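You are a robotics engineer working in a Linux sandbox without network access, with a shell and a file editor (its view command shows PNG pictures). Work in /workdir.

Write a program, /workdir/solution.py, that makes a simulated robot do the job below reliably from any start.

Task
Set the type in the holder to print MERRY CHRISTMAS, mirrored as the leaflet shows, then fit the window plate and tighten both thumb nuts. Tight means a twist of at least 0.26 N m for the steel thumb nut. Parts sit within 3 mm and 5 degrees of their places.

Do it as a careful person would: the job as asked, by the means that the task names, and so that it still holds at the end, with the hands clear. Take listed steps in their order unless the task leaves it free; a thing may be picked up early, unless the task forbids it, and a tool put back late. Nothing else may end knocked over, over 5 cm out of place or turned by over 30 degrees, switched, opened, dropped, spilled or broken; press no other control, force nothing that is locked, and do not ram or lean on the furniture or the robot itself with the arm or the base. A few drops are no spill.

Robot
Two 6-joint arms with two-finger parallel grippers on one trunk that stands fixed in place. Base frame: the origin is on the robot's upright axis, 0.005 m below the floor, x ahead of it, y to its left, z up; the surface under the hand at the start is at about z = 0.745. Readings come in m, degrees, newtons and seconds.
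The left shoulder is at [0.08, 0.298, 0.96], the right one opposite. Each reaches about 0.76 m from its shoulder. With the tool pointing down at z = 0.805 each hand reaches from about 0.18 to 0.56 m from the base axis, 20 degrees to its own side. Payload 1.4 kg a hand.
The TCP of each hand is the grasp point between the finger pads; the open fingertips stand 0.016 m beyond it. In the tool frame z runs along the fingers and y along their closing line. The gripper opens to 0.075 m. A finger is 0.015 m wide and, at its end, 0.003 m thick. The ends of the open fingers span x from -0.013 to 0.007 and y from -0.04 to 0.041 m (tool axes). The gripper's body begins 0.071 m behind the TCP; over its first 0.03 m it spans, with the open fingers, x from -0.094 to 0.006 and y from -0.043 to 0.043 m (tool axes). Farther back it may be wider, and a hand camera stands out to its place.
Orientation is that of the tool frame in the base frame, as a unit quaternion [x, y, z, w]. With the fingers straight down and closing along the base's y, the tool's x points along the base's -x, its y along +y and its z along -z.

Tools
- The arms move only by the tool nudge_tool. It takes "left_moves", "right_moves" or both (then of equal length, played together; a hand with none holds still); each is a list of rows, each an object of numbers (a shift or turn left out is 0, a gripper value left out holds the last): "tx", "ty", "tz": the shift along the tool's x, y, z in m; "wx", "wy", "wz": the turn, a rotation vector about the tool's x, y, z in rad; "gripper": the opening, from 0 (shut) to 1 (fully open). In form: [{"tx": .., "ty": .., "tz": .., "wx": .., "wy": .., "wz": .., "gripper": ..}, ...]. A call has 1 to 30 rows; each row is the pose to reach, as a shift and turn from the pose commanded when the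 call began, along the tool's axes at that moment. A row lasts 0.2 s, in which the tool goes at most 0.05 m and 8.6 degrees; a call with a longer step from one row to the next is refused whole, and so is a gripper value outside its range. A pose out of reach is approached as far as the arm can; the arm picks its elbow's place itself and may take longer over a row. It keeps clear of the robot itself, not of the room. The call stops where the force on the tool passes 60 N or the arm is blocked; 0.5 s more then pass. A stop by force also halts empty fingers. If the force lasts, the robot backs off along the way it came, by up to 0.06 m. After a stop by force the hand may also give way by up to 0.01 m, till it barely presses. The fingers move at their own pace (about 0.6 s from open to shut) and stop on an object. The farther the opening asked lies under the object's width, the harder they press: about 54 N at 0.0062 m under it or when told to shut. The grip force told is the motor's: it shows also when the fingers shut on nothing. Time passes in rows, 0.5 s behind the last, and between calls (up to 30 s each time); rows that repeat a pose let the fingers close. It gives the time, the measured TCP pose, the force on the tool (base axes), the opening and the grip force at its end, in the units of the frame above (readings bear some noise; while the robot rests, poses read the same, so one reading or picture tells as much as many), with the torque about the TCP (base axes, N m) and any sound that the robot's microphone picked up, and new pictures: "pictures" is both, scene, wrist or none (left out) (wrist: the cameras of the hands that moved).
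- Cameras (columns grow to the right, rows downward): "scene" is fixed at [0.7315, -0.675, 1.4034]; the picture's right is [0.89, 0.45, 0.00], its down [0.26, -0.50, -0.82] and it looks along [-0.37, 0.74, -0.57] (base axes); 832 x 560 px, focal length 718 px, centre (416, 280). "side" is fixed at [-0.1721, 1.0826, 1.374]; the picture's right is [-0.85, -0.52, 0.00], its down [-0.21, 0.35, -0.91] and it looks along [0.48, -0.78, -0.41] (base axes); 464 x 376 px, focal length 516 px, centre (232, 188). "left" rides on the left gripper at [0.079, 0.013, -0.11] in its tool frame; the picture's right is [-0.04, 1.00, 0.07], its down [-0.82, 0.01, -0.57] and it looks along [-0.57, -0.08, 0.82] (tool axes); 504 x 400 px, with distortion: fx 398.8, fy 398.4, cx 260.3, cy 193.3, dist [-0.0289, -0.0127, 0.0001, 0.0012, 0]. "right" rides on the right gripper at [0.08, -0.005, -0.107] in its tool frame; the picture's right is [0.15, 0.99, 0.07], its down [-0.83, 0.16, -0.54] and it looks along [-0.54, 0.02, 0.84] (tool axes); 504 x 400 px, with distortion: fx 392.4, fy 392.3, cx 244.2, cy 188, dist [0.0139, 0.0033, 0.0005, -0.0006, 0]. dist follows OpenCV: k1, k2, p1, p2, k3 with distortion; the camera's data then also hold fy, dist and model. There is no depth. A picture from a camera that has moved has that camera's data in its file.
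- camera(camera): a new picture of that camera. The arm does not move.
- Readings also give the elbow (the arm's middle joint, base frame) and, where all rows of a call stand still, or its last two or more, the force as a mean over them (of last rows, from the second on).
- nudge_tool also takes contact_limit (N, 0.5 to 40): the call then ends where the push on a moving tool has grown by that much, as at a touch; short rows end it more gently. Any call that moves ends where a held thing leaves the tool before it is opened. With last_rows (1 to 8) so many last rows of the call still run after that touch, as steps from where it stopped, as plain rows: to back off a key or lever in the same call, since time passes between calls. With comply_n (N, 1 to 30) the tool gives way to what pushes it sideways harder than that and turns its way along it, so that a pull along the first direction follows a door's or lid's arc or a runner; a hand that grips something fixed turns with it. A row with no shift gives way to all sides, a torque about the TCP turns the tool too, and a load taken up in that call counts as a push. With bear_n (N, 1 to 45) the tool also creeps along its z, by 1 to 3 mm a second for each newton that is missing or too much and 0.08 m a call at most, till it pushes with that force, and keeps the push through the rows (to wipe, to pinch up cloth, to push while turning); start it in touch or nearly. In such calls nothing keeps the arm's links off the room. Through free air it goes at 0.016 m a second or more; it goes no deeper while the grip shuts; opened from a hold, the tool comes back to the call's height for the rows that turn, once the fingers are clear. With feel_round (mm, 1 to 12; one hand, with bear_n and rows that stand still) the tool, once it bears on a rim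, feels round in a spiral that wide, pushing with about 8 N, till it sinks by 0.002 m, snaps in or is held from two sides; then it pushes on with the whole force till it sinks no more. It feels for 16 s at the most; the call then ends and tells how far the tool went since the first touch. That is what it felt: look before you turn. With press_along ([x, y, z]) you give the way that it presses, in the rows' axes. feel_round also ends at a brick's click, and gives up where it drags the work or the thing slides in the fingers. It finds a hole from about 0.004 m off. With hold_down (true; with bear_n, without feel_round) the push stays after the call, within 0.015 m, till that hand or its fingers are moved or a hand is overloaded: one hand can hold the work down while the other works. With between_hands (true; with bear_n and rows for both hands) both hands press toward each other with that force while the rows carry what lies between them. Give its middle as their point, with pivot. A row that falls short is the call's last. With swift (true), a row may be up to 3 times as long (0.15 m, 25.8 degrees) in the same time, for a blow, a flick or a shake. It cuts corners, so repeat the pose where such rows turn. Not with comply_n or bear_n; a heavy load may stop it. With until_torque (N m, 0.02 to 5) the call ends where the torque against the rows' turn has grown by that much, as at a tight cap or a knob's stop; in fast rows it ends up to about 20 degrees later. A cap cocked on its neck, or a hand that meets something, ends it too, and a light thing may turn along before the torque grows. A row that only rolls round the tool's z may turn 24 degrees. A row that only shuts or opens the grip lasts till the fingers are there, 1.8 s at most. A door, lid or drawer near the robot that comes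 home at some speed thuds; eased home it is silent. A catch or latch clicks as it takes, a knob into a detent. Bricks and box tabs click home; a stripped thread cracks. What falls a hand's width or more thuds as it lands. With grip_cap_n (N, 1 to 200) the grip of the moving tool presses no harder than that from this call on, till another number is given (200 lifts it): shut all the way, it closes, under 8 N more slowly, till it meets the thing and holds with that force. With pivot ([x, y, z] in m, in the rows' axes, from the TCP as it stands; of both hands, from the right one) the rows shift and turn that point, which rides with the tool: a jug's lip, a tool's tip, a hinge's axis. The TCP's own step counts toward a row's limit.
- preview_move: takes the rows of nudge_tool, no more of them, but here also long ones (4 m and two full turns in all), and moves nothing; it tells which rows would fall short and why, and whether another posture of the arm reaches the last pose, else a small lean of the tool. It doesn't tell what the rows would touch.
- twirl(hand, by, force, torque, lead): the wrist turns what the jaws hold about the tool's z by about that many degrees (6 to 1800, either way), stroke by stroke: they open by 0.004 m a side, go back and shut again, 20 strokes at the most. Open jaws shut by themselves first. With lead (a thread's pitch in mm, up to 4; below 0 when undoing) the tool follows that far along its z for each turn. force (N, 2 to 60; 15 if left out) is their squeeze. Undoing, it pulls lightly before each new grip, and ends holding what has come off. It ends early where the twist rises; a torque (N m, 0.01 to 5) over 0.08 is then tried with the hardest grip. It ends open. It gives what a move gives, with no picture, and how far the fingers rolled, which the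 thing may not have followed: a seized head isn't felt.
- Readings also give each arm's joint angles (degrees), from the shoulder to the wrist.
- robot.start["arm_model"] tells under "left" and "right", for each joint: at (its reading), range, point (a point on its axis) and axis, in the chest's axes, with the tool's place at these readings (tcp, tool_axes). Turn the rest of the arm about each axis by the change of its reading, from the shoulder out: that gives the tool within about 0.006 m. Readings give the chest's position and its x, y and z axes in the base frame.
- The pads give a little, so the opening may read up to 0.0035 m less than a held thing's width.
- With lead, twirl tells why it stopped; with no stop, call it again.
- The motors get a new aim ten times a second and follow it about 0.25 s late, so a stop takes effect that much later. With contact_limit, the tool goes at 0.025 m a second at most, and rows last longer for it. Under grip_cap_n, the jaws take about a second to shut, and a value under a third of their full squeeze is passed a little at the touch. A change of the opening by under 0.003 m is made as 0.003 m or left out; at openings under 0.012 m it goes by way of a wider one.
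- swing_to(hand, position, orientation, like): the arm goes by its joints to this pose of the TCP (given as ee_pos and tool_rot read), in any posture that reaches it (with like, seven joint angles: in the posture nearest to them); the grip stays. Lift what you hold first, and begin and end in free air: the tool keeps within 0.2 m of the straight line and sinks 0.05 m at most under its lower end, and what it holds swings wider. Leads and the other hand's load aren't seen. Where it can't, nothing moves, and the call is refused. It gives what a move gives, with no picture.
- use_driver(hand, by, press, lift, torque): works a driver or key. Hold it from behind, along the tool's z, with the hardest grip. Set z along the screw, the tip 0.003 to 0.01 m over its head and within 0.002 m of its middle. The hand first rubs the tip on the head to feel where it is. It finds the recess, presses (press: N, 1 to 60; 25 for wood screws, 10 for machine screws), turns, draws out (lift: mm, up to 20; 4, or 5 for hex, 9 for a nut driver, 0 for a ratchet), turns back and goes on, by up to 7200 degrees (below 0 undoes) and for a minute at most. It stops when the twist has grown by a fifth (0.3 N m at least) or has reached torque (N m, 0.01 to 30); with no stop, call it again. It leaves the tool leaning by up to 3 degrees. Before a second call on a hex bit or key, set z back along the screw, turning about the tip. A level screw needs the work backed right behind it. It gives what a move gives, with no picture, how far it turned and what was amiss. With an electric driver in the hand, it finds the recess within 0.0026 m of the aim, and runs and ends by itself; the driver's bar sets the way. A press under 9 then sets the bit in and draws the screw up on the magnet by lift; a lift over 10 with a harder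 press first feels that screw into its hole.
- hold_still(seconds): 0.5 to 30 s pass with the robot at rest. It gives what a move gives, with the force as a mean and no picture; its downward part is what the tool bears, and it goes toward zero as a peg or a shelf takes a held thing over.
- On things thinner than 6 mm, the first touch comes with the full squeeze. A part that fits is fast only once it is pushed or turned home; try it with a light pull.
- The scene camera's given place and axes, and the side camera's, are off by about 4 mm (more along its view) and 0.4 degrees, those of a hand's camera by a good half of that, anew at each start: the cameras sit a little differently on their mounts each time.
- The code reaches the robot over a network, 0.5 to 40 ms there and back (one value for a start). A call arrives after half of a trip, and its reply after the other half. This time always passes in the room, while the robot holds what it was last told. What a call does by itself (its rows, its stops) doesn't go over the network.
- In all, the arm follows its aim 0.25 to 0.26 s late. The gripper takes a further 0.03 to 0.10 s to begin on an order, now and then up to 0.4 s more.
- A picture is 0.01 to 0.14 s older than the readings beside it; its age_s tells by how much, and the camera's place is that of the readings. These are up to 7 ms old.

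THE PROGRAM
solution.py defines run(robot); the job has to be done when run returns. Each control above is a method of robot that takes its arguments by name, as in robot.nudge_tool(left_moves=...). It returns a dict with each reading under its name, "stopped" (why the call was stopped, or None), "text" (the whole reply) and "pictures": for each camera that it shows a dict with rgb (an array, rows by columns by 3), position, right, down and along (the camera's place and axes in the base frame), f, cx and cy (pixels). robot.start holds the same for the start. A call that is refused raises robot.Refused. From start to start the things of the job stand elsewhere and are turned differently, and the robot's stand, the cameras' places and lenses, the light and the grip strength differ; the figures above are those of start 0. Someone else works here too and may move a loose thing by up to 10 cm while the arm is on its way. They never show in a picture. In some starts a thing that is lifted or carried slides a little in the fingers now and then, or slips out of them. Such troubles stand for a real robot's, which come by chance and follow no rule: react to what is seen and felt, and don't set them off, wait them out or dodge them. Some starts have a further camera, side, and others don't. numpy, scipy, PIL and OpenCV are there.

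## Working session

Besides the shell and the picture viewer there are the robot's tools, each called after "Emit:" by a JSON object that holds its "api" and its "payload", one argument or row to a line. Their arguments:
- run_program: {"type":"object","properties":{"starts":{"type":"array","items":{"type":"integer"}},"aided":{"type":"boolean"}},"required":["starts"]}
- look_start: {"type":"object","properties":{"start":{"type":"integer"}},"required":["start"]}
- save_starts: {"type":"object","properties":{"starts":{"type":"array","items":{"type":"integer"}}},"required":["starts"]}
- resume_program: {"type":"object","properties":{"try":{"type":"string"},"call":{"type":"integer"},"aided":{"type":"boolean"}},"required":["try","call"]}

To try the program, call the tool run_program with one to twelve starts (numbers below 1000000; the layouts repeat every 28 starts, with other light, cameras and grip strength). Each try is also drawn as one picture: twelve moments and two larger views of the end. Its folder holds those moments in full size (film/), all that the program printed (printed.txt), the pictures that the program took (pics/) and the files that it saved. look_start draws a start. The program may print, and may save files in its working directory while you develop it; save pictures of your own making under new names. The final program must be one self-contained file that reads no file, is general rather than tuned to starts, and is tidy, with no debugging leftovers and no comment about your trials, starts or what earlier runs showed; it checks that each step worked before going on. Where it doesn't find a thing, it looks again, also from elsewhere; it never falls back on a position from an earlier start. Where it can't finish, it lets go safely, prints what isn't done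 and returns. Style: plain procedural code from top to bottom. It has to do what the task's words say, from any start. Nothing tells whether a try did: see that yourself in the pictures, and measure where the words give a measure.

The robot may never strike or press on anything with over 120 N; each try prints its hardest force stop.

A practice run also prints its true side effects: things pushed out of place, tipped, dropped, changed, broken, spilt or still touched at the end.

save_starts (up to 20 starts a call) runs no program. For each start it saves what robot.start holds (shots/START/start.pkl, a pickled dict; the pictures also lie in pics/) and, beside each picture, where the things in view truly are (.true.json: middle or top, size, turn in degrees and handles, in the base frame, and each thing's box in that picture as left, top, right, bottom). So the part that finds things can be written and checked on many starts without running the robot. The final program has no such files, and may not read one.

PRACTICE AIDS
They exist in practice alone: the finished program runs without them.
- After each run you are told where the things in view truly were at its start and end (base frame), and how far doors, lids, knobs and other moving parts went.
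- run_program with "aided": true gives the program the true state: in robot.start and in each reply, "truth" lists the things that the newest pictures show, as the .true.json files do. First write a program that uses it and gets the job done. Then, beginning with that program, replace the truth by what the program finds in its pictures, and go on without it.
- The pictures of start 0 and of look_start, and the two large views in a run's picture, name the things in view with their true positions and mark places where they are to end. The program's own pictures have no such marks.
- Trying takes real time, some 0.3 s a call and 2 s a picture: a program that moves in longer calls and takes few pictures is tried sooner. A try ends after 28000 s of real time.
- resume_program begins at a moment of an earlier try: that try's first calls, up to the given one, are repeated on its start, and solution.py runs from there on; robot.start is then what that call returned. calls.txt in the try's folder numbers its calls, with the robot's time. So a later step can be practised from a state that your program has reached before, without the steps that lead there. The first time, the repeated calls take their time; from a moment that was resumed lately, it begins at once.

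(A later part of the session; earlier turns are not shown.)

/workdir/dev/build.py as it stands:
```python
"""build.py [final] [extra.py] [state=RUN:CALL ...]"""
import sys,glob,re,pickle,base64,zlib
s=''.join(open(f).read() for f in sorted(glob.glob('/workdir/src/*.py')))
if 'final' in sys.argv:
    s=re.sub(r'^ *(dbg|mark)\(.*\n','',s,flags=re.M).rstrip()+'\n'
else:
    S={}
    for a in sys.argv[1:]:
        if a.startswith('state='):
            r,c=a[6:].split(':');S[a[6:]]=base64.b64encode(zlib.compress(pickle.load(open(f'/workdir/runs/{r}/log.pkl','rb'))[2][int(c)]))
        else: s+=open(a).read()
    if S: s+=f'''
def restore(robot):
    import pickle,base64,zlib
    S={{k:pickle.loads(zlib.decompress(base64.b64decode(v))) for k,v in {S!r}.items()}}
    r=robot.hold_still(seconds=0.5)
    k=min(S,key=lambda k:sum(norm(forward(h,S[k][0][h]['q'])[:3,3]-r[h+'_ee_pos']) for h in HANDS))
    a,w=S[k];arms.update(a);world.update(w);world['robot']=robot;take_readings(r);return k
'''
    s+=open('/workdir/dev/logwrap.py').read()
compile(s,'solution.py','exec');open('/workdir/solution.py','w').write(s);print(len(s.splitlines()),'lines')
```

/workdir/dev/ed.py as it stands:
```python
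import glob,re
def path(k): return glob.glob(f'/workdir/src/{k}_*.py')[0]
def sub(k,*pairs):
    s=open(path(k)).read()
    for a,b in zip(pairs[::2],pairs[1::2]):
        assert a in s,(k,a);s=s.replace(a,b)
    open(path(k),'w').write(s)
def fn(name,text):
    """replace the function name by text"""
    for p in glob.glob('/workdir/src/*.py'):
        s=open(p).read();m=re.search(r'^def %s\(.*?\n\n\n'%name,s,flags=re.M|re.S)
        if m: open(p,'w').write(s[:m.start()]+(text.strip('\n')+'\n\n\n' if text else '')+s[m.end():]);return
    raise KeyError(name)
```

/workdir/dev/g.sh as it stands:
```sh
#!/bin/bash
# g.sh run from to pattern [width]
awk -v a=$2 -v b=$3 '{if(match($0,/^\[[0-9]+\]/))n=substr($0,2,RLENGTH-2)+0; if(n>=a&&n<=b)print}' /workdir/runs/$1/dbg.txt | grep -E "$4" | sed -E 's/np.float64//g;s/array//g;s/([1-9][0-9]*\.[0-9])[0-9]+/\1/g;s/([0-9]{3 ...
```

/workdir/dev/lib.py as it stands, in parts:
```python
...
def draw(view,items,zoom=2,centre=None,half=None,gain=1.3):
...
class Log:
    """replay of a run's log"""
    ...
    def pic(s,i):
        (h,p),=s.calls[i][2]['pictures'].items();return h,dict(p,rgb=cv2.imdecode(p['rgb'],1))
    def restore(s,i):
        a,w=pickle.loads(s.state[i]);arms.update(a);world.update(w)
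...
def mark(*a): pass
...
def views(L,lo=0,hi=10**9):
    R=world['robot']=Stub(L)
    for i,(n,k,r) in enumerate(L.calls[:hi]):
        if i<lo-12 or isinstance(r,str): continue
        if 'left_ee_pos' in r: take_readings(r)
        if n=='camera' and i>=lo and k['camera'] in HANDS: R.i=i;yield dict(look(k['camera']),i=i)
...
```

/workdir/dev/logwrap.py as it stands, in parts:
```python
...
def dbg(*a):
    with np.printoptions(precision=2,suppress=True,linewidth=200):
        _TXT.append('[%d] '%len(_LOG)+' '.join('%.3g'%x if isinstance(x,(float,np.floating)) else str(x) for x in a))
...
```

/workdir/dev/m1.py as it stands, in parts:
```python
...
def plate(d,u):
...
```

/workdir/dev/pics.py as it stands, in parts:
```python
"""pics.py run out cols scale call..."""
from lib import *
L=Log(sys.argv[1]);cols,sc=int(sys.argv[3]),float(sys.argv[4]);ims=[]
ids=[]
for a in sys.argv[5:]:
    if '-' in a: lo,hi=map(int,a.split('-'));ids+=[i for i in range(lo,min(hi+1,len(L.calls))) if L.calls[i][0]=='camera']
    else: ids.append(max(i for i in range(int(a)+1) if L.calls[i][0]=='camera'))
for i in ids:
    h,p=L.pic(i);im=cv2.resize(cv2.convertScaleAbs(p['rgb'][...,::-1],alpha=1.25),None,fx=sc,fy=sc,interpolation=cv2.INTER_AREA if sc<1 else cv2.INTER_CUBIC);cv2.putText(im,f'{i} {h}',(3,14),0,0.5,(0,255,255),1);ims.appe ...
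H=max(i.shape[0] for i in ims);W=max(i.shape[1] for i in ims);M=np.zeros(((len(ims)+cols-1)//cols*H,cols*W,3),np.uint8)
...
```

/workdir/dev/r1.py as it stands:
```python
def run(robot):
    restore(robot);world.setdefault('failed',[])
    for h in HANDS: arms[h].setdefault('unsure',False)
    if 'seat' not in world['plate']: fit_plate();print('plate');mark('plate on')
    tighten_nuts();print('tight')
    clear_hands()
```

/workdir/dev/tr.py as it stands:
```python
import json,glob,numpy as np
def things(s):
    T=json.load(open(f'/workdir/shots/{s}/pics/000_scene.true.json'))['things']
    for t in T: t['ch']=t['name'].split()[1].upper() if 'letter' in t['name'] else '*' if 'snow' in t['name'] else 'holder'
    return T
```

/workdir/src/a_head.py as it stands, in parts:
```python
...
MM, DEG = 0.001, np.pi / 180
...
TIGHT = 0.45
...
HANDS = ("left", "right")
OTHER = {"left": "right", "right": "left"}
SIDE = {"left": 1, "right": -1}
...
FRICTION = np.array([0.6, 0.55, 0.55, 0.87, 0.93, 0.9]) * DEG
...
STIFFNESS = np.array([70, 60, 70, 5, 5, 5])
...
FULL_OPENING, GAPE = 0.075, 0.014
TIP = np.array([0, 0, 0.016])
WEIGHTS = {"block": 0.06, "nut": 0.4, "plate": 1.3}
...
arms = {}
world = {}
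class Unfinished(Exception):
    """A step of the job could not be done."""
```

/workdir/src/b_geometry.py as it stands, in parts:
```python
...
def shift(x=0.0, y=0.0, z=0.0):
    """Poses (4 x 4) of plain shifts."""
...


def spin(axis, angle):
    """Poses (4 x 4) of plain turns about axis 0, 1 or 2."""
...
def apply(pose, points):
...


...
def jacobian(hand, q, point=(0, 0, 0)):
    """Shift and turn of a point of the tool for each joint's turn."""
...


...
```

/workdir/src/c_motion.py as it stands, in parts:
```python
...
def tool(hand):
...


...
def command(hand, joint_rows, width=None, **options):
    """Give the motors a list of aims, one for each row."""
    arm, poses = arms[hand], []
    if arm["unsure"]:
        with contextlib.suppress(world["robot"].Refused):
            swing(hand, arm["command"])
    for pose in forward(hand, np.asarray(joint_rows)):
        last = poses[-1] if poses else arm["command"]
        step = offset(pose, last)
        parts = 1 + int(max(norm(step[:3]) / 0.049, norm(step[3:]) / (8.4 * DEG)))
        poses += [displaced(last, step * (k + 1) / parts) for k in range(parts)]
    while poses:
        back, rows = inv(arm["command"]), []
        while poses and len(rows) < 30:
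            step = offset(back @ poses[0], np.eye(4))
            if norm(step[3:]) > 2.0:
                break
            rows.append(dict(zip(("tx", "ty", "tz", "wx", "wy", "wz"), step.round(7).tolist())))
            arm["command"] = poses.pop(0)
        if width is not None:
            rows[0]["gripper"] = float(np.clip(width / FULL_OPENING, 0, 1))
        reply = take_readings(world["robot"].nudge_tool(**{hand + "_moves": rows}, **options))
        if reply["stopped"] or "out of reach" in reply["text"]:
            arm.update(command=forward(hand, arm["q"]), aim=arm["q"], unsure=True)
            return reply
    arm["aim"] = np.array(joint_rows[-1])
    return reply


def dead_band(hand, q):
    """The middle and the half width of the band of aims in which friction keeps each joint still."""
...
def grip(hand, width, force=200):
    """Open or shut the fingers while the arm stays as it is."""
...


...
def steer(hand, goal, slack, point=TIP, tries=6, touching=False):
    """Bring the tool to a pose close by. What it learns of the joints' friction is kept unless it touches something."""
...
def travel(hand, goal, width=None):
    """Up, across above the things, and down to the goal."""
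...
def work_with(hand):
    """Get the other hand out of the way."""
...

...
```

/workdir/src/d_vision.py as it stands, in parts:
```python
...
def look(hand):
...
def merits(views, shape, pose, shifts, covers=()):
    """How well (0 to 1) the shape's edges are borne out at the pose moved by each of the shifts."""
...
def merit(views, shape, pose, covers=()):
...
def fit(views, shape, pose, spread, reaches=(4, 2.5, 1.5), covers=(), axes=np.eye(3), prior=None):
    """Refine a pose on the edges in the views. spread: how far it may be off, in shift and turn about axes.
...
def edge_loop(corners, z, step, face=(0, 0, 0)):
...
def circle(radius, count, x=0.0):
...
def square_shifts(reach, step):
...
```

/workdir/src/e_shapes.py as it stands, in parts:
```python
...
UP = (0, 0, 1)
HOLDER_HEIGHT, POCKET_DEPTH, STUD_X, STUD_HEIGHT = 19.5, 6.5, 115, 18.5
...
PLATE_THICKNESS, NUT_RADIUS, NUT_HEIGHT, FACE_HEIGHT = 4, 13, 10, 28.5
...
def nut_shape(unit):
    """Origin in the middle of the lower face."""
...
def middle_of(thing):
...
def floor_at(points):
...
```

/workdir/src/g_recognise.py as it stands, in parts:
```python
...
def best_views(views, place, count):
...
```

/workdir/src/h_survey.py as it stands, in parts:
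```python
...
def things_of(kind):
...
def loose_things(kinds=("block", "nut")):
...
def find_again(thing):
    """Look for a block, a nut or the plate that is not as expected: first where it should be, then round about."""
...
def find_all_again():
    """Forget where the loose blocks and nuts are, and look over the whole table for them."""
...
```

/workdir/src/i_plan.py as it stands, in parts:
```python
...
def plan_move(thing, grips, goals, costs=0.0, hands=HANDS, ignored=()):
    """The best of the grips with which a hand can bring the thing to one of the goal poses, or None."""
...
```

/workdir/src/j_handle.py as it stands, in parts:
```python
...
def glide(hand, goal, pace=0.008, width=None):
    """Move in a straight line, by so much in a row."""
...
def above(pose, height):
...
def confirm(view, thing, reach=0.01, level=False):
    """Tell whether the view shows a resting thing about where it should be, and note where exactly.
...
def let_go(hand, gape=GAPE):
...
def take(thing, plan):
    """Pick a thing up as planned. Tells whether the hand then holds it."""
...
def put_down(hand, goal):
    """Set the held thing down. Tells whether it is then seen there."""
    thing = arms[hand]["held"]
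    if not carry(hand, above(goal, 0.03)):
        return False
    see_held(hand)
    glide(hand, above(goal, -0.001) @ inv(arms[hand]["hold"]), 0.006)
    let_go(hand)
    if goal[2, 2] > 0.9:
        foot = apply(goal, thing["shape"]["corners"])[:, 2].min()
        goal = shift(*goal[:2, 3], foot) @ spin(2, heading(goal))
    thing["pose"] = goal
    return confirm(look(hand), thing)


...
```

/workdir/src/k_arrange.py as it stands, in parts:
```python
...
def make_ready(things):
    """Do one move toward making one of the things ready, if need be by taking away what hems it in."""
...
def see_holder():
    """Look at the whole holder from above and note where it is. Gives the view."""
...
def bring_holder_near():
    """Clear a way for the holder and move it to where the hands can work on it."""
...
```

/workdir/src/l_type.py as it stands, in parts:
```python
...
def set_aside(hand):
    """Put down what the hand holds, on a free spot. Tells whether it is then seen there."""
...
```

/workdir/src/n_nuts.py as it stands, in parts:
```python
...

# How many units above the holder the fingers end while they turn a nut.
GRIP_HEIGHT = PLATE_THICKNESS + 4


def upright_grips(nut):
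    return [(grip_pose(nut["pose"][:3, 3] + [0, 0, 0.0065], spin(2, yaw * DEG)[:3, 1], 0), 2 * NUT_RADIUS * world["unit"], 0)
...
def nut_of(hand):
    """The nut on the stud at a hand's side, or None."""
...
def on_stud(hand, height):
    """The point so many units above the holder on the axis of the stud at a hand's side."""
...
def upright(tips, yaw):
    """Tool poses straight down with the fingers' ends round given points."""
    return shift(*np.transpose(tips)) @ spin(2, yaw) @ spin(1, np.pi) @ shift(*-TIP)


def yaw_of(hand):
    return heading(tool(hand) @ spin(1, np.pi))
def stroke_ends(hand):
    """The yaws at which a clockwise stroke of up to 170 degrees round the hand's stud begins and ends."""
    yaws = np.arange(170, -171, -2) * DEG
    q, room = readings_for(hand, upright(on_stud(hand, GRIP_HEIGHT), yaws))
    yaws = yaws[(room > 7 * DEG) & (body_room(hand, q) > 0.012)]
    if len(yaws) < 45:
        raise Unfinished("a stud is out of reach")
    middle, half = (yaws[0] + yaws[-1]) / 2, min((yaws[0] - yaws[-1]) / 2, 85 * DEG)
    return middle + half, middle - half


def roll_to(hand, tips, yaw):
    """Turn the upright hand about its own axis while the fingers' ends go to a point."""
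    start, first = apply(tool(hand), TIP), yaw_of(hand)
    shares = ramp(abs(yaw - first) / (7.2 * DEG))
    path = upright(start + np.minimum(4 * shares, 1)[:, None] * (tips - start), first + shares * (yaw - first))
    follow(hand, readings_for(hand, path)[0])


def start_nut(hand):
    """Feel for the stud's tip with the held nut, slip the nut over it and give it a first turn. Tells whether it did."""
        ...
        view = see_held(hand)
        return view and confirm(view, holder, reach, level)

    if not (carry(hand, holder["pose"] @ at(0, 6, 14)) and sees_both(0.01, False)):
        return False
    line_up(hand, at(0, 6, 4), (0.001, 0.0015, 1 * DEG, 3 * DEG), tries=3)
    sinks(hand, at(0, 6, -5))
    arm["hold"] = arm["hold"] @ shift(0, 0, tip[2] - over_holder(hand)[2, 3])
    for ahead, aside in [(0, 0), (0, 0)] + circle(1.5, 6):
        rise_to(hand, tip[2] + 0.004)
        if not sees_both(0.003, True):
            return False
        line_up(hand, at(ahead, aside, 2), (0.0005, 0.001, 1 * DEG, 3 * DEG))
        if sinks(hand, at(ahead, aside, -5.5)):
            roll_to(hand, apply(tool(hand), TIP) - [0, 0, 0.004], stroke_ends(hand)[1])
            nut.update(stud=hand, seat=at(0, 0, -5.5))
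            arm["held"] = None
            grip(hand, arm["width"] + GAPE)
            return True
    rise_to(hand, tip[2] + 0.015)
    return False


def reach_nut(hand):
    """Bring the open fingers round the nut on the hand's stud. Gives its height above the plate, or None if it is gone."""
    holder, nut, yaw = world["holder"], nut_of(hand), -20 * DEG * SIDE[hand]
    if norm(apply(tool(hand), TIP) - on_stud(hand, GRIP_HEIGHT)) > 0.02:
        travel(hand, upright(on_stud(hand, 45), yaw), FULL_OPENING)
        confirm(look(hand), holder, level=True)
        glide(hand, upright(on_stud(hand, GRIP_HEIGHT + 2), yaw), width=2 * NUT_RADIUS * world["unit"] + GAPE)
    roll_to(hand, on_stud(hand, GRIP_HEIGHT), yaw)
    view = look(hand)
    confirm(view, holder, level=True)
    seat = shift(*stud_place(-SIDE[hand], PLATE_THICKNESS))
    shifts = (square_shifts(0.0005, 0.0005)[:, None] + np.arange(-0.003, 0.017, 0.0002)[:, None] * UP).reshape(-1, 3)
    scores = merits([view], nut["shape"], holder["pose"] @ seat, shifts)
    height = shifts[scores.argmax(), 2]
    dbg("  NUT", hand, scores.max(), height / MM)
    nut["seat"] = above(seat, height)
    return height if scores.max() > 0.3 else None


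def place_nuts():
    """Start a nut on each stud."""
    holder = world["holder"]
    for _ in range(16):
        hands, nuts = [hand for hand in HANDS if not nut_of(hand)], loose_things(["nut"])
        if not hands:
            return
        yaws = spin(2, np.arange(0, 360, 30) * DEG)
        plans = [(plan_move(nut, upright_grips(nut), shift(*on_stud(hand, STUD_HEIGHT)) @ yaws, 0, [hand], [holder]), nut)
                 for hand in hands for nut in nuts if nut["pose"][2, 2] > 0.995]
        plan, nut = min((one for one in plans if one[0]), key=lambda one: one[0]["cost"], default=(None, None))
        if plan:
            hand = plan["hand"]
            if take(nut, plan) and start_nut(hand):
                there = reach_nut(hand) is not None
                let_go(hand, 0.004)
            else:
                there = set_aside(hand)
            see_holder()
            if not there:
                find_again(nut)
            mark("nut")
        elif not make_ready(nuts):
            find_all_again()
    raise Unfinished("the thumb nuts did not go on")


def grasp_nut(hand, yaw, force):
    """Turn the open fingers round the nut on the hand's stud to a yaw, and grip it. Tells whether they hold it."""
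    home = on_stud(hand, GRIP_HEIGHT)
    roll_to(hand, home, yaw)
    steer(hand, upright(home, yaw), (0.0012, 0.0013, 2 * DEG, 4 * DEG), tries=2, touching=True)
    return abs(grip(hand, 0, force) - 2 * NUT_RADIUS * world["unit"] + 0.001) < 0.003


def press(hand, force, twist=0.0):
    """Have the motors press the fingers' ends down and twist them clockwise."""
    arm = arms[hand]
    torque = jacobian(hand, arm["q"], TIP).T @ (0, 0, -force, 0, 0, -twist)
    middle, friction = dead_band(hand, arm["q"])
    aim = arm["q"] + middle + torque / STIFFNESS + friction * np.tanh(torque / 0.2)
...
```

```bash
cd /workdir/dev && python - <<'E'
from ed import *
sub('c','if norm(step[3:]) > 2.0:','if norm(step[3:]) > 3.05:')
s=open(path('n')).read()
s=s[:s.index('def reach_nut')]+'''def place_nuts():
    """Start a nut on each stud."""
    holder = world["holder"]
    for _ in range(16):
        hands, nuts = [hand for hand in HANDS if not nut_of(hand)], loose_things(["nut"])
        if not hands:
            return
        bring_holder_near()
        yaws = spin(2, np.arange(0, 360, 30) * DEG)
        plans = [(plan_move(nut, upright_grips(nut), shift(*on_stud(hand, STUD_HEIGHT)) @ yaws, 0, [hand], [holder]), nut)
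                 for hand in hands for nut in nuts if nut["pose"][2, 2] > 0.995]
        plan, nut = min((one for one in plans if one[0]), key=lambda one: one[0]["cost"], default=(None, None))
        if plan:
            hand = plan["hand"]
            if not (take(nut, plan) and start_nut(hand) or set_aside(hand)):
                find_again(nut)
            see_holder()
            mark("nut")
        elif not make_ready(nuts):
            find_all_again()
    raise Unfinished("the thumb nuts did not go on")


def press(hand, force, twist=0.0):
    """Have the motors press the fingers' ends down and twist them clockwise."""
    arm = arms[hand]
    torque = jacobian(hand, arm["q"], PADS).T @ (0, 0, -force, 0, 0, -twist)
    middle, friction = dead_band(hand, arm["q"])
    aim = arm["q"] + middle + torque / STIFFNESS + friction * np.tanh(torque / 0.2)
    command(hand, [*np.linspace(arm["aim"], aim, 4)[1:], aim])


def twist_of(hand):
    """The clockwise twist that the last joint bears beyond its friction."""
    return STIFFNESS[5] * (arms[hand]["q"][5] - arms[hand]["aim"][5] - FRICTION[5])


def open_round_nut(hand, gape=GAPE):
    grip(hand, 2 * NUT_RADIUS * world["unit"] + gape)


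def stand_on_plate(hand, force):
    """Bring the fingers loosely round the nut on the hand's stud and press their ends on the plate. Tells if it did."""
    yaw = -10 * DEG * SIDE[hand]
    travel(hand, upright(on_stud(hand, 45), yaw), FULL_OPENING)
    if not confirm(look(hand), world["holder"], 0.014):
        return False
    glide(hand, upright(on_stud(hand, 11), yaw), width=2 * NUT_RADIUS * world["unit"] + GAPE)
    steer(hand, upright(on_stud(hand, 9), yaw), (0.001, 0.002, 1.5 * DEG, 4 * DEG), PADS, tries=3)
    open_round_nut(hand, 0.003)
    glide(hand, upright(on_stud(hand, 0), yaw), 0.004)
    press(hand, force)
    dbg("  standing", hand, (pads_of(hand) - on_stud(hand, PLATE_THICKNESS)) / MM)
    return pads_of(hand)[2] < on_stud(hand, PLATE_THICKNESS + 6)[2]


def grasp_nut(hand, home, yaw, force):
    """Turn the open fingers to a yaw round a point of the nut's axis, and grip. Tells whether they hold the nut."""
    roll_to(hand, home, yaw)
    steer(hand, upright(home, yaw), (0.0015, 0.0013, 2 * DEG, 4 * DEG), PADS, tries=2, touching=True)
    return abs(grip(hand, 0, force) - 2 * NUT_RADIUS * world["unit"] + 0.001) < 0.003


def run_down(hand, home, strokes):
    """Turn the nut with a grip so light that it slips once the nut is down. Gives the point that the hand went round."""
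    first, last = stroke_ends(hand)
    for _ in range(strokes):
        if not grasp_nut(hand, home, first, 10):
            break
        start = pads_of(hand)
        roll_to(hand, np.r_[home[:2], start[2] - 0.001], last)
        end, twist = pads_of(hand), twist_of(hand)
        dbg("  stroke", twist, arms[hand]["width"] / MM, (start - home) / MM, (end - home) / MM, pads_of(OTHER[hand]) / MM)
        if twist > 0.06 or arms[hand]["width"] < 0.015:
            break
        home = np.r_[(start + end)[:2] / 2, home[2]]
        open_round_nut(hand)
    return home


def twist_home(hand):
    """Twist the gripped nut on for as long as it resists. Tells whether it then bore the twist of a tight nut."""
    twists = []
    while len(twists) < 14 and (len(twists) < 2 or 0.13 < max(twists[-2:]) and min(twists[-2:]) < TIGHT):
        press(hand, 6, 1.15 * TIGHT)
        twists.append(twist_of(hand))
        dbg("  twist", twists[-1], yaw_of(hand) / DEG, arms[hand]["width"] / MM, pads_of(hand) / MM, pads_of(OTHER[hand]) / MM)
    press(hand, 0)
    return min(twists[-2:]) > TIGHT


def screw_down(hand):
    """Run the nut on the hand's stud down and twist it. Tells whether it is tight."""
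    first, last = stroke_ends(hand)
    home = np.r_[on_stud(hand, 0)[:2], pads_of(hand)[2] + 0.0035]
    for strokes in (9, 3, 3, 3, 3, 3, 3):
        open_round_nut(hand)
        home = run_down(hand, home, strokes)
        open_round_nut(hand)
        mark("down")
        if not grasp_nut(hand, home, 0.6 * first + 0.4 * last, 200):
            break
        if twist_home(hand):
            return True
    return False


def nut_height(hand):
    """Look how high above the plate the nut on the hand's stud is. Gives None if none is there."""
    holder, shape, unit = world["holder"], nut_of(hand)["shape"], world["unit"]
    work_with(hand)
    travel(hand, upright(on_stud(hand, 50), 0), FULL_OPENING)
    view = look(hand)
    confirm(view, holder)
    shape = dict(shape, edges=np.vstack([shape["edges"], edge_loop(circle(NUT_RADIUS * unit, 40), 0, 1)]))
    shifts = (square_shifts(0.001, 0.0005)[:, None] + np.arange(-0.002, 0.015, 0.0005)[:, None] * UP).reshape(-1, 3)
    scores = merits([view], shape, shift(*on_stud(hand, PLATE_THICKNESS)), shifts)
    dbg("  NUT", hand, scores.max(), shifts[scores.argmax()] / MM)
    return shifts[scores.argmax(), 2] if scores.max() > 0.28 else None


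def tighten(hand):
    """Tighten the nut on the hand's stud while the other hand holds the holder down, and look how it then sits."""
    nut = nut_of(hand)
    work_with(OTHER[hand])
    tight = stand_on_plate(OTHER[hand], 18) and stand_on_plate(hand, 3) and screw_down(hand)
    for one in (hand, OTHER[hand]):
        if pads_of(one)[2] < on_stud(one, 30)[2]:
            press(one, 0)
            open_round_nut(one)
            glide(one, above(tool(one), 0.045), 0.012)
    see_holder()
    height = nut_height(hand)
    nut["tight"] = tight and (height or 0) < 0.006
    if height is None and not tight:
        find_again(nut)
    mark("tightened")


def tighten_nuts():
    for _ in range(7):
        place_nuts()
        hands = [hand for hand in HANDS if not nut_of(hand).get("tight")]
        if not hands:
            return
        for hand in hands:
            if nut_of(OTHER[hand]):
                tighten(hand)
    raise Unfinished("a thumb nut is not tight")


'''
open(path('n'),'w').write(s)
sub('n','''# How many units above the holder the fingers end while they turn a nut.
GRIP_HEIGHT = PLATE_THICKNESS + 4


''','','''@ shift(*-TIP)


''','''@ shift(*-PADS)


def pads_of(hand):
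    return apply(tool(hand), PADS)


''','on_stud(hand, GRIP_HEIGHT), yaws','on_stud(hand, NUT_HEIGHT), yaws','up to 170','up to 160','85 * DEG','80 * DEG','apply(tool(hand), TIP)','pads_of(hand)',
'[(0, 0), (0, 0)] + circle(1.5, 6)','[(0, 0)] + circle(1.3, 6)[::2] + circle(1.3, 6)[1::2] + circle(2.4, 8)',
'''            arm["held"] = None
            grip(hand, arm["width"] + GAPE)
''','''            let_go(hand)
''')
sub('a','TIP = np.array([0, 0, 0.016])','TIP, PADS = np.array([0, 0, 0.016]), np.array([-0.002, 0, 0.016])')
E
cd ..; python dev/build.py dev/r1.py state=023_start1:152; python dev/names.py
```

```text
2433 lines
unused globals: []
long lines: 3
```

```bash
cd /workdir; python dev/build.py dev/r1.py state=021_start1:883
```

```text
2433 lines
```

Emit:
{"api": "resume_program", "payload": {
  "try": "021_start1",
  "call": 883,
  "aided": true
}}

```text
start 1: the program ran to its end; ended at 2948 s after 617 calls; force stops 0; side effects: none; picture: runs/024_start1/film.png
truly, at the start (base frame, m): wooden type holder middle [0.572, -0.097, 0.759], turned -89.0 degrees; snowflake type block middle [0.365, -0.153, 0.747], turned 149.0 degrees; letter m type block middle [0.601, -0.424, 0.754], turned 37.0 degrees; letter e type block middle [0.482, -0.077, 0.754], turned 5.0 degrees; letter r type block middle [0.483, -0.217, 0.754], turned 106.0 degrees; letter r type block middle [0.361, -0.217, 0.747], turned 9.0 degrees; letter y type block middle [0.497, -0.442, 0.747], turned 68.0 degrees; snowflake type block middle [0.274, -0.015, 0.747], turned 177.0 degrees; letter c type block middle [0.518, 0.079, 0.754], turned 166.0 degrees; letter h type block middle [0.471, -0.338, 0.741], turned -30.0 degrees; letter r type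 block middle [0.704, -0.371, 0.754], turned -136.0 degrees; letter i type block middle [0.59, -0.309, 0.754], turned 4.0 degrees; letter s type block middle [0.248, 0.052, 0.747], turned 78.0 degrees; letter t type block middle [0.408, -0.199, 0.747], turned -90.0 degrees; letter m type block middle [0.366, -0.103, 0.747], turned -117.0 degrees; letter a type block middle [0.452, 0.017, 0.754], turned 151.0 degrees
truly, at the end (base frame, m): wooden type holder middle [0.286, 0.013, 0.751], turned -111.0 degrees; snowflake type block middle [0.287, -0.043, 0.76], turned 69.0 degrees; letter m type block middle [0.279, 0.051, 0.76], turned -111.0 degrees; letter e type block middle [0.299, -0.011, 0.76], turned -111.0 degrees; letter r type block middle [0.312, 0.021, 0.76], turned -112.0 degrees; letter r type block middle [0.255, -0.012, 0.76], turned -111.0 degrees; letter y type block middle [0.318, 0.037, 0.76], turned -111.0 degrees; snowflake type block middle [0.324, 0.052, 0.76], turned 69.0 degrees; letter c type block middle [0.242, -0.044, 0.76], turned -111.0 degrees; letter h type block middle [0.249, -0.027, 0.76], turned -111.0 degrees; letter r type block middle [0.306, 0.005, 0.76], turned -111.0 degrees; letter i type block middle [0.261, 0.004, 0.76], turned 69.0 degrees; letter s type block middle [0.291, 0.082, 0.76], turned -111.0 degrees; letter t type block middle [0.273, 0.035, 0.76], turned -111.0 degrees; letter m type block middle [0.293, -0.027, 0.76], turned -112.0 degrees; letter a type block middle [0.285, 0.067, 0.76], turned -111.0 degrees
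plate
in run
    try: _run(_Rec(robot))
         ~~~~^^^^^^^^^^^^^
  File "solution.py", line 2392, in run
    tighten_nuts();print('tight')
    ~~~~~~~~~~~~^^
  File "solution.py", line 2351, in tighten_nuts
    raise Unfinished("a thumb nut is not tight")
<run_path>.Unfinished: a thumb nut is not tight

real 2180 cpu 27
```

```bash
cd /workdir; bash dev/g.sh 024_start1 0 900 "PLATE|sinks|stand|stroke|twist|NUT|SAID|MARK t" 150
```

```text
[41] PLATE [0.56 0.31 0.42 0.43] [0.68 -0.99 0.03 0.03 -0.01 -0.04]
[68] sinks [-0.14 -0.14 3.6]
[74] sinks [-1.3 2.0 -0.75]
[104] sinks [-0.49 -0.8 0.14]
[113] sinks [-0.44 -0.71 7.9]
[118] sinks [0.87 0.04 1.5]
[130] standing right [-0.59 -0.7 -3.7]
[136] standing left [0.35 -0.25 -0.47]
[140] stroke -0.19 25 [1.0 -2.0 -1.] [0.8 -3.1 -1.6] [369 -113 760]
[144] stroke -0.17 24.7 [-0.25 -0.04 -0.09] [-0.51 -1.5 -0.6] [369 -113 760]
[148] stroke -0.18 25 [-0.01 0.07 0.44] [0.82 0.48 -0.06] [369 -113 760]
[152] stroke -0.18 24.7 [-0.25 0.13 -0.04] [0.1 0.18 -0.64] [369 -113 760]
[157] stroke -0.18 25 [0.05 0.55 -0.98] [-0.06 -0.75 -1.7] [369 -113 760]
[161] stroke -0.19 24.7 [-0.26 -0.32 0.22] [0.17 -0.01 -0.4] [369 -113 760]
[166] stroke -0.18 25 [0.65 0.48 -0.47] [0.02 -0.32 -1.2] [369 -113 760]
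[170] stroke -0.16 24.7 [-0.62 -0.46 0.68] [0.08 0.03 -0.06] [369 -113 760]
[174] stroke -0.17 25 [-0.61 -0.24 0.86] [0.39 0.55 0.13] [369 -113 760]
[179] twist 0.04 -26.3 24.5 [322 105 768] [369 -113 760]
[180] twist 0.02 -32.5 24.5 [322 105 768] [369 -113 760]
[185] stroke -0.17 25 [-0.33 -0.34 -0.96] [-0.2 -0.26 -1.3] [369 -113 760]
[190] stroke -0.18 25 [-0.15 0.06 0.11] [0.52 0.16 -0.81] [369 -113 760]
[194] stroke -0.16 25.2 [-0.79 -0.51 -0.36] [0.32 0.42 -1.0] [369 -113 760]
[199] twist 0.01 -26.5 24.7 [322 105 768] [369 -113 760]
[200] twist 0.03 -32.5 24.7 [322 106 768] [369 -113 760]
[205] stroke -0.19 24.7 [0.19 -0.26 -0.32] [-0.04 -0.55 -0.65] [369 -113 760]
[209] stroke -0.10 25 [-0.75 0.1 -0.28] [0.1 -0.29 -0.8] [369 -113 760]
[214] SAID nudge_tool {'stopped in row 18 (left hand)': 'the held thing left the tool; the commanded pose is now the measured one'}
[214] stroke -0.07 0 [0.54 0.35 -0.19] [10.5 -18.0 0.47] [370 -112 764]
[219] twist 0.18 -24.5 24.7 [322 103 768] [369 -112 765]
[220] twist 0.19 -28.6 24.7 [322 103 768] [369 -112 765]
[221] twist 0.19 -32.5 24.7 [321 103 768] [369 -112 765]
[222] twist 0.21 -36.3 24.7 [321 102 767] [369 -112 765]
[223] twist 0.22 -39.9 24.7 [321 102 767] [369 -112 765]
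[224] twist 0.23 -43.4 24.7 [321 102 767] [369 -112 765]
[225] twist 0.26 -46.6 24.7 [321 101 767] [369 -112 765]
[226] twist 0.26 -49.7 24.7 [321 101 767] [369 -112 765]
[227] twist 0.28 -52.7 24.7 [321 101 767] [369 -112 765]
[228] twist 0.30 -55.4 24.7 [321 101 767] [369 -112 765]
[229] twist 0.31 -57.8 24.7 [320 101 767] [369 -112 765]
[230] twist 0.30 -60.5 24.7 [320 100 767] [369 -112 765]
[231] twist 0.32 -62.9 24.7 [320 100 767] [369 -112 765]
[232] twist 0.33 -65.1 24.7 [320 100 767] [369 -112 765]
[237] stroke -0.13 19.2 [-1.8 0.49 0.47] [-4.5 -11.1 0.44] [369 -111 765]
[242] SAID nudge_tool {'stopped in row 16 (left hand)': 'the held thing left the tool; the commanded pose is now the measured one'}
[242] stroke -0.07 5 [-0.51 1.5 0.54] [-10.1 22.5 3.5] [368 -112 765]
[248] twist 0.17 -25.1 24.5 [319 103 767] [368 -113 765]
[249] twist 0.16 -29.4 24.5 [319 104 767] [368 -113 765]
[250] twist 0.16 -33.8 24.5 [319 104 767] [368 -113 765]
[251] twist 0.18 -37.8 24.5 [319 104 767] [368 -113 765]
[252] twist 0.18 -41.9 24.5 [319 103 767] [368 -113 765]
[253] twist 0.20 -45.7 24.5 [319 103 767] [368 -113 765]
[254] twist 0.21 -49.4 24.5 [319 103 767] [368 -113 765]
[255] twist 0.23 -52.9 24.5 [319 103 767] [368 -113 765]
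[256] twist 0.21 -56.5 24.5 [319 103 767] [368 -113 765]
[257] twist 0.24 -59.9 24.5 [319 103 767] [368 -113 765]
[258] twist 0.22 -63.5 24.5 [319 103 767] [368 -113 765]
[259] twist 0.25 -66.7 24.5 [319 103 767] [368 -113 765]
[260] twist 0.25 -69.9 24.5 [319 103 767] [368 -113 765]
[261] twist 0.24 -73.3 24.5 [319 103 767] [368 -113 765]
[266] stroke -0.07 24.7 [-1.4 -0.11 -0.14] [1.5 -0.2 -0.4] [368 -113 765]
[270] SAID nudge_tool {'stopped in row 21 (left hand)': 'the held thing left the tool; the commanded pose is now the measured one'}
[270] stroke -0.07 0 [-1.1 -0.15 0.36] [-2.3 22.3 3.7] [366 -116 766]
[276] twist 0.29 -23.8 24.5 [319 99.4 767] [366 -116 766]
[277] twist 0.26 -27 24.5 [318 99.3 767] [366 -116 766]
[278] twist 0.25 -30.3 24.5 [318 99.1 767] [366 -116 766]
[279] twist 0.26 -33.4 24.5 [318 98.9 767] [366 -116 766]
[280] twist 0.28 -36.4 24.5 [318 98.7 767] [366 -116 766]
[281] twist 0.25 -39.6 24.5 [318 98.4 767] [366 -116 766]
[282] twist 0.27 -42.7 24.5 [318 98.2 766] [366 -116 766]
[283] twist 0.26 -45.8 24.2 [318 98.0 766] [366 -116 766]
[284] twist 0.26 -49 24.2 [318 97.7 766] [366 -116 766]
[285] twist 0.27 -52 24.2 [318 97.5 766] [366 -116 766]
[286] twist 0.26 -55.1 24.2 [318 97.3 766] [366 -116 766]
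[287] twist 0.28 -58.1 24.5 [318 97.1 767] [366 -116 766]
[288] twist 0.29 -60.9 24.5 [318 97.0 767] [366 -116 766]
[289] twist 0.27 -63.9 24.5 [318 97.0 766] [366 -116 766]
[294] SAID nudge_tool {'stopped in row 25 (left hand)': 'the held thing left the tool; the commanded pose is now the measured one'}
[294] stroke -0.07 0 [-1. 0.61 0.69] [1.8 -13.9 0.94] [366 -115 766]
[300] twist 0.15 -25.6 24.7 [321 101 767] [366 -114 766]
[301] twist 0.16 -29.9 24.7 [322 101 765] [366 -115 766]
[302] twist 0.27 -32.8 24.5 [321 101 765] [366 -115 766]
[303] twist 0.30 -35.3 24.5 [321 101 765] [366 -115 766]
[304] twist 0.26 -38.3 24.5 [321 101 765] [366 -115 766]
[305] twist 0.28 -41 24.5 [322 101 765] [366 -115 766]
[306] twist 0.30 -43.6 24.5 [322 100 765] [366 -115 766]
[307] twist 0.30 -46.2 24.5 [322 100 765] [366 -115 766]
[308] twist 0.32 -48.5 24.5 [322 100 765] [366 -115 766]
[309] twist 0.32 -50.8 24.5 [322 100 765] [366 -115 766]
[310] twist 0.31 -53.2 24.5 [322 100 765] [366 -115 766]
[311] twist 0.30 -55.7 24.5 [323 100 765] [366 -115 766]
[312] twist 0.3 -58.3 24.5 [323 100 765] [366 -115 766]
[313] twist 0.31 -60.8 24.5 [323 100 764] [366 -115 766]
[318] SAID nudge_tool {'stopped in row 22 (left hand)': 'the held thing left the tool; the commanded pose is now the measured one'}
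[318] stroke -0.07 0.5 [-0.35 -1.4 1.2] [5.3 -14.9 2.2] [366 -115 766]
[323] twist 0.14 -24.9 24.5 [323 101 766] [366 -115 766]
[324] twist 0.25 -28.1 24.5 [323 100 765] [366 -115 766]
[325] twist 0.26 -31.1 24.5 [323 100 765] [366 -115 766]
[326] twist 0.26 -34.1 24.5 [323 101 765] [366 -115 766]
[327] twist 0.28 -36.8 24.5 [323 100 765] [366 -115 766]
[328] twist 0.28 -39.6 24.5 [322 100 764] [366 -115 766]
[329] twist 0.31 -42.1 24.5 [322 100 764] [366 -115 766]
[330] twist 0.30 -44.6 24.5 [323 100 764] [366 -115 766]
[331] twist 0.31 -47 24.5 [323 100 764] [366 -115 766]
[332] twist 0.34 -49.1 24.5 [323 100 764] [366 -115 766]
[333] twist 0.34 -51.2 24.5 [323 100 764] [366 -115 766]
[334] twist 0.30 -53.6 24.5 [323 101 764] [366 -115 766]
[335] twist 0.3 -56.2 24.5 [324 101 764] [366 -115 766]
[336] twist 0.31 -58.8 24.5 [324 101 764] [366 -115 766]
[361] NUT left 0.56 [0. 0.5 6.]
[361] MARK tightened
[368] standing left [2.0 0.42 -3.0]
[377] standing right [10.2 14.7 79.4]
[386] NUT right 0.61 [0.5 1. 8.]
[386] MARK tightened
[395] standing right [-1. -16.6 55.3]
[401] NUT left 0.58 [-1. 1. 8.]
[401] MARK tightened
[408] standing left [0.95 1.3 -3.6]
[417] standing right [9.4 14.1 80.0]
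[426] NUT right 0.63 [1. 0.5 7.5]
[426] MARK tightened
[435] standing right [-2.0 -16.9 55.1]
[441] NUT left 0.56 [1. 0.5 6.]
[441] MARK tightened
[448] standing left [0.88 1.4 -3.6]
[457] standing right [7.5 13.2 78.1]
[465] NUT right 0.61 [1. 0.5 7.]
[465] MARK tightened
[474] standing right [-1.5 -17.9 55.5]
[480] NUT left 0.55 [1. 0.5 5.]
[480] MARK tightened
[486] standing left [0.33 0.77 -3.7]
[495] standing right [9.7 13.6 79.9]
[503] NUT right 0.61 [0.5 0.5 9.]
[503] MARK tightened
[512] standing right [-0.99 -18.5 53.5]
[518] NUT left 0.57 [1. 1. 4.5]
[518] MARK tightened
[524] standing left [-1.1 1.6 -2.8]
[533] standing right [8.9 13.3 80.3]
[541] NUT right 0.60 [1. 0.5 7.5]
[541] MARK tightened
[550] standing right [-0.71 -18.3 54.5]
[556] NUT left 0.57 [1. 0.5 4.]
[556] MARK tightened
[562] standing left [0.06 1.5 -3.2]
[571] standing right [9.1 12.5 81.1]
[579] NUT right 0.62 [0. 0.5 10.5]
[579] MARK tightened
[588] standing right [-1.2 -19.1 55.5]
[594] NUT left 0.56 [1. 1. 4.]
[594] MARK tightened
[600] standing left [-0.03 0.94 -3.1]
[609] standing right [9.3 12.5 80.6]
[617] NUT right 0.65 [0.5 1. 10.]
[617] MARK tightened
```

```bash
cd /workdir/dev && python - <<'E'
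from lib import *
L=Log('024_start1')
for i in list(range(196,233,1))[::2]+[247,255,260,300,312]:
    r=L.calls[i][2];print(i,L.calls[i][0][:3],round(r['clock']),r['left_finger_force'],r['left_gripper_width'],r['left_ft_torque'][2],r['left_wrist_force'],end=' | ')
E
python pics.py 024_start1 /tmp/a.png 3 0.8 131 361 386
```

```text
196 nud 1971 0.1 0.0401 0.09 [0.4, -1.2, -0.6] | 198 nud 1974 50.1 0.0247 0.15 [3.2, -2.0, 15.2] | 200 nud 1977 50.2 0.0247 0.0 [1.2, -1.2, 1.9] | 202 nud 1982 0.2 0.0396 0.09 [0.4, 0.5, -0.2] | 204 nud 1990 12.7 0.0247 -0.08 [-1.1, 0.4, -0.1] | 206 nud 1998 0.0 0.0396 0.08 [-0.8, 0.4, -0.9] | 208 nud 2006 7.8 0.025 -0.03 [-0.1, 0.9, -0.3] | 210 nud 2014 0.0 0.0398 0.06 [-0.2, -0.7, -1.2] | 212 nud 2017 12.9 0.025 -0.06 [1.1, -1.5, -0.3] | 214 swi 2022 38.4 0.0 -0.02 [0.5, -0.6, -0.3] | 216 nud 2027 0.1 0.0401 0.04 [-1.1, 1.1, -0.8] | 218 nud 2029 50.6 0.0247 0.42 [-1.7, 1.7, 13.2] | 220 nud 2032 49.5 0.0247 0.46 [-0.4, -0.8, 15.4] | 222 nud 2035 49.9 0.0247 0.52 [-0.1, 0.4, 14.5] | 224 nud 2037 50.2 0.0247 0.56 [-0.8, 1.3, 13.2] | 226 nud 2040 50.0 0.0247 0.57 [-1.2, -0.1, 13.5] | 228 nud 2043 50.0 0.0247 0.68 [-0.3, 1.3, 13.8] | 230 nud 2045 50.1 0.0247 0.65 [-1.1, 0.4, 13.0] | 232 nud 2048 50.0 0.0247 -0.05 [-0.5, -0.2, 2.8] | 247 nud 2087 49.9 0.0245 0.4 [1.1, -1.5, 13.7] | 255 nud 2097 49.8 0.0245 0.44 [0.7, -0.9, 14.3] | 260 nud 2104 50.0 0.0245 0.45 [-2.1, 2.8, 13.6] | 300 nud 2190 49.9 0.0247 0.5 [0.4, 2.9, 11.8] | 312 nud 2206 50.0 0.0245 0.62 [1.2, -1.1, 15.3] | 
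```

View /tmp/a.png

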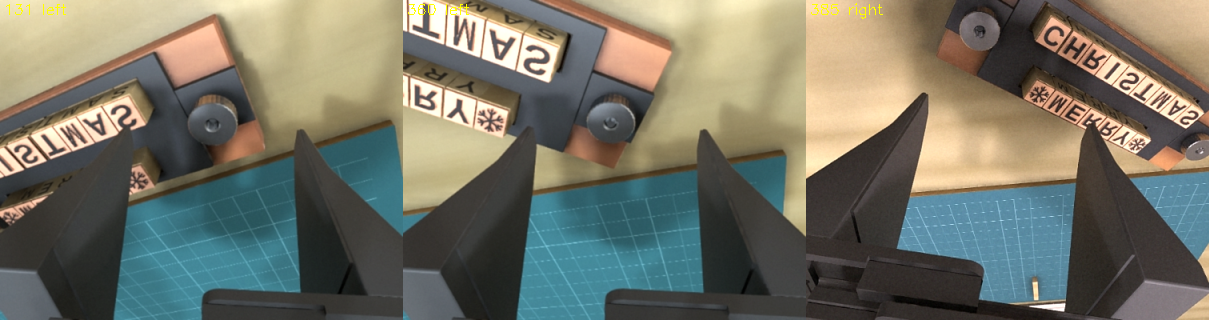

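```bash
cd /workdir/dev && cat > b5.py <<'E'
from lib import *
L=Log('024_start1');ims=[]
for st,c,h in((361,361,'left'),(594,594,'left'),(617,617,'right'),(617,617,'left')):
    L.restore(st);v=list(views(L,c-1,c))[0];nut=nut_of(h)
    P=shift(*on_stud(h,PLATE_THICKNESS))
    ims.append(np.vstack([draw(v,it,3,P[:3,3]+[0,0,.008],45,2.0) for it in ([],[(nut['shape'],P),(world['plate']['shape'],world['holder']['pose'])])]))
cv2.imwrite('/tmp/a.png',np.hstack(ims))
E
python b5.py
```

```text
(no output)
```

View /tmp/a.png

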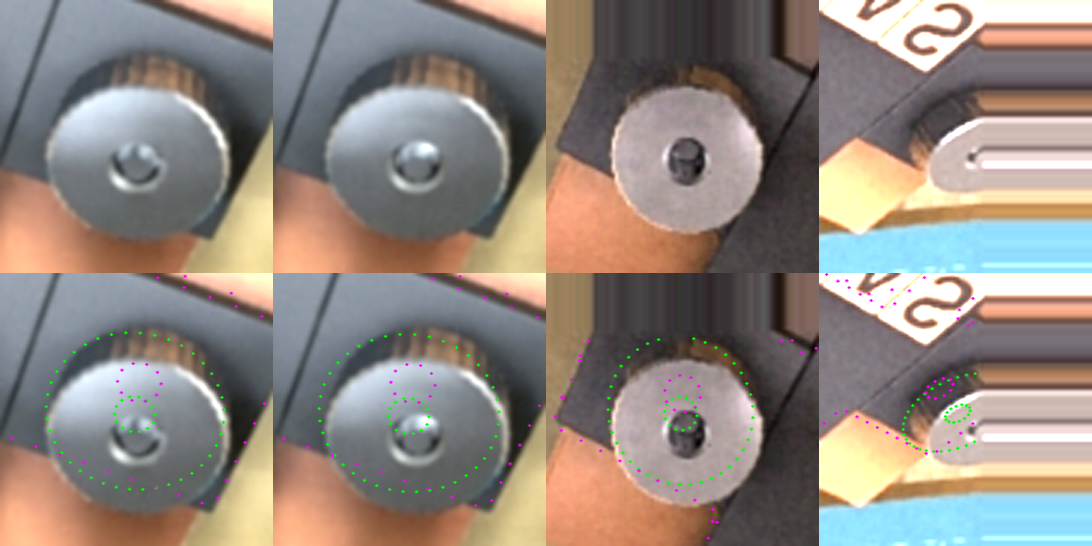

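```bash
cd /workdir/dev && bash g.sh 024_start1 40 125 "TAKE|confirm nut|held|MARK" 90; cat > b5.py <<'E'
from lib import *
L=Log('024_start1');ims=[]
st=sorted(L.state)
for v in (lambda:(L.restore(st[0]),list(views(L,43,122)))[1])():
    h=v['hand'];T=v['pose']@inv(arms[h]['camera'])
    ims.append((v['i'],v))
print([i for i,_ in ims])
E
python b5.py; python pics.py 024_start1 /tmp/a.png 3 0.85 44-58 80-95
```

```text
[41] MARK plate
[43] MARK plate on
[43] TAKE nut None [693 -288 753] right 0.48 to [380 -300 740] lean 40
[46] confirm nut 0.82 [0.7 -2.7 0.09 -0. -0.48 -0.]
[53] held 0.64 [-2.3 0.77 0.01 0.08 0.89 -0.07]
[57] confirm nut 0.71 [8.7 -0.33 0.21 -0. -1.0 -0.]
[57] MARK shunted
[57] TAKE nut None [388 -300 745] right 0.00 to [369 -112 780] lean 0
[59] confirm nut 0.63 [-2.5 0.76 -0. -0. -0.18 -0.]
[66] held 0.60 [-1.9 -0.07 0.07 0.06 0.8 0.01]
[70] held 0.58 [0.97 -0.06 0.08 0.03 0.79 0.01]
[79] MARK nut
[79] TAKE nut None [638 147 753] left 0.43 to [440 320 740] lean 35
[82] confirm nut 0.80 [2.1 0.97 0.16 -0.35 -0.97 0.]
[89] held 0.74 [-1.5 -0.25 -0.01 -0.12 0.02 0.08]
[93] confirm nut 0.75 [2.2 -0.75 0.12 -0.23 -0.82 0.]
[93] MARK shunted
[93] TAKE nut None [442 319 745] left 0.00 to [313 108 779] lean 8.5e-07
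[95] confirm nut 0.63 [0.1 1.0 0.04 -0.19 -0.17 -0.]
[102] held 0.45 [-0.86 -0.32 0.04 -0.22 0.42 -0.]
[106] held 0.53 [3.5 0.39 0.07 0.08 0.6 0.]
[115] held 0.57 [0.07 0.02 0.05 0.1 0.48 0.]
[123] MARK nut
[45, 52, 56, 58, 65, 69, 78, 81, 88, 92, 94, 101, 105, 114]
```

View /tmp/a.png

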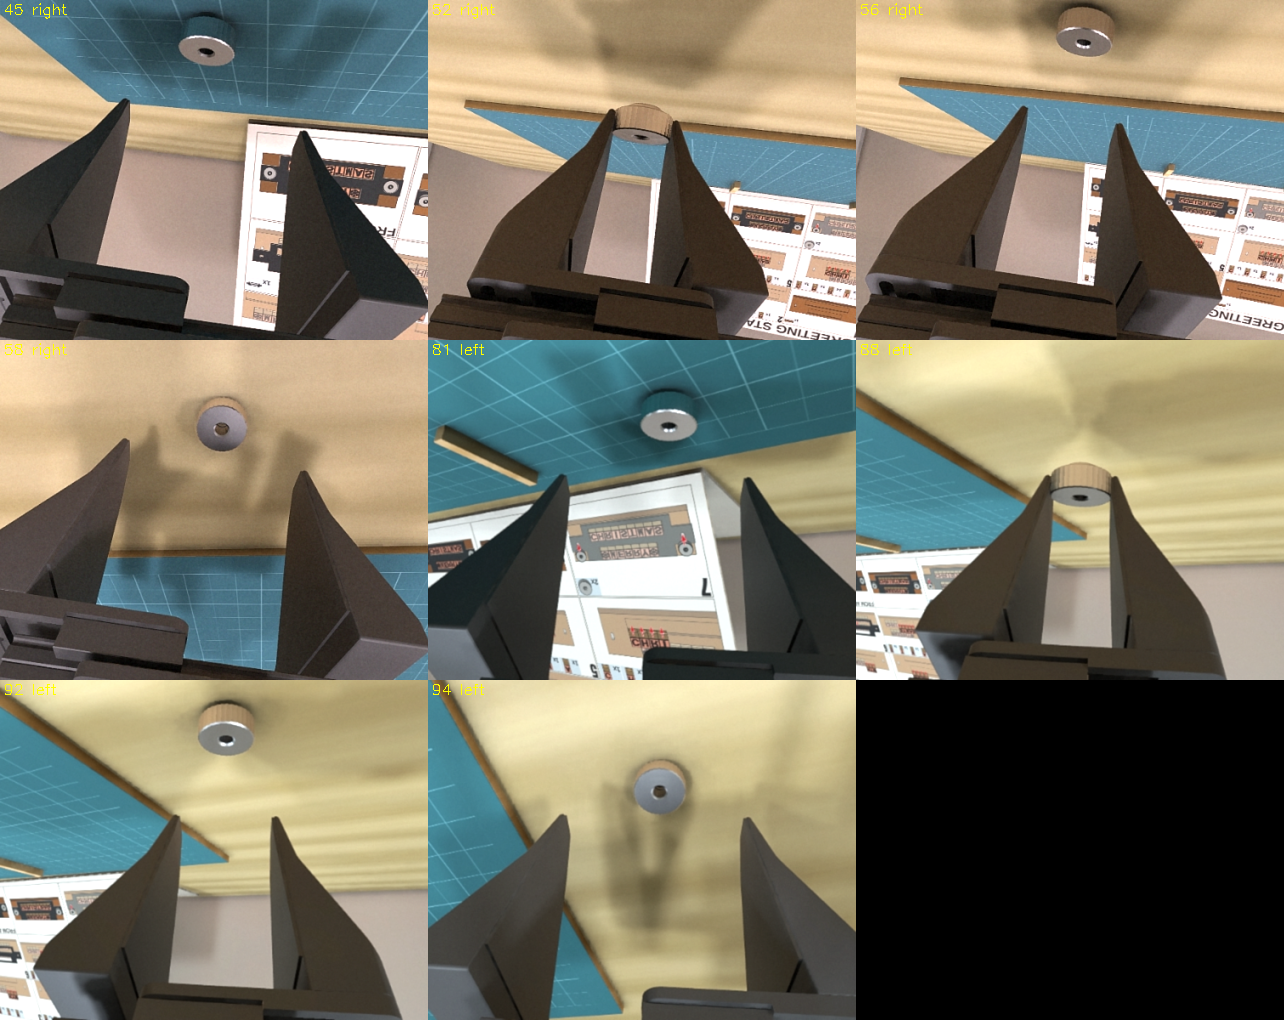

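```bash
cd /workdir/dev && cat > b5.py <<'E'
from lib import *
L=Log('024_start1');h,p=L.pic(52)
im=cv2.resize(p['rgb'][105:180,205:305,::-1],None,fx=7,fy=7,interpolation=cv2.INTER_CUBIC);ims=[im]
h,p=L.pic(45);ims.append(cv2.resize(p['rgb'][8:83,195:295,::-1],None,fx=7,fy=7,interpolation=cv2.INTER_CUBIC))
cv2.imwrite('/tmp/a.png',cv2.convertScaleAbs(np.hstack(ims),alpha=1.4))
for run in ('021_start1','021_start4','021_start8','021_start9','021_start11','021_start16','021_start23'):
    L=Log(run);c=[k for k in sorted(L.state) if 'plate' in pickle.loads(L.state[k])[1]][0];L.restore(c);u=world['unit']
    V=list(views(L,0,c))
    for nut in things_of('nut'):
        vs=best_views(V,middle_of(nut),6);res=[]
        for dz in (0,2,4,6):
            for r in (12.5,13,13.5):
                sh=nut_shape(u*r/13)
                P,_=fit(vs,sh,above(nut['pose'],dz*MM),(.005,.005,.005,.001,.001,.001),(4,3,2,1.5));res.append((merit(vs,sh,P),r,(P[2,3]+10*u*r/13-floor_at(P[:3,3]))/u))
        print(run,round(u/MM,3),len(vs),np.array(max(res)))
E
python b5.py
```

```text
021_start1 0.99 6 [ 0.59 12.5  12.56]
021_start1 0.99 6 [ 0.67 13.   13.45]
021_start4 1.012 6 [ 0.4  13.5   5.85]
021_start4 1.012 6 [ 0.74 13.   11.22]
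021_start8 0.967 6 [ 0.56 12.5  11.13]
021_start8 0.967 6 [ 0.43 13.    8.16]
021_start9 1.069 6 [ 0.52 12.5  12.83]
021_start9 1.069 6 [ 0.65 13.   13.88]
021_start11 0.969 6 [ 0.47 12.5  17.7 ]
021_start11 0.969 6 [ 0.45 12.5  14.16]
021_start16 1.048 6 [ 0.67 12.5  13.81]
021_start16 1.048 6 [ 0.5  12.5  10.49]
021_start23 0.979 6 [ 0.47 13.    6.11]
021_start23 0.979 6 [ 0.55 13.   10.28]
```

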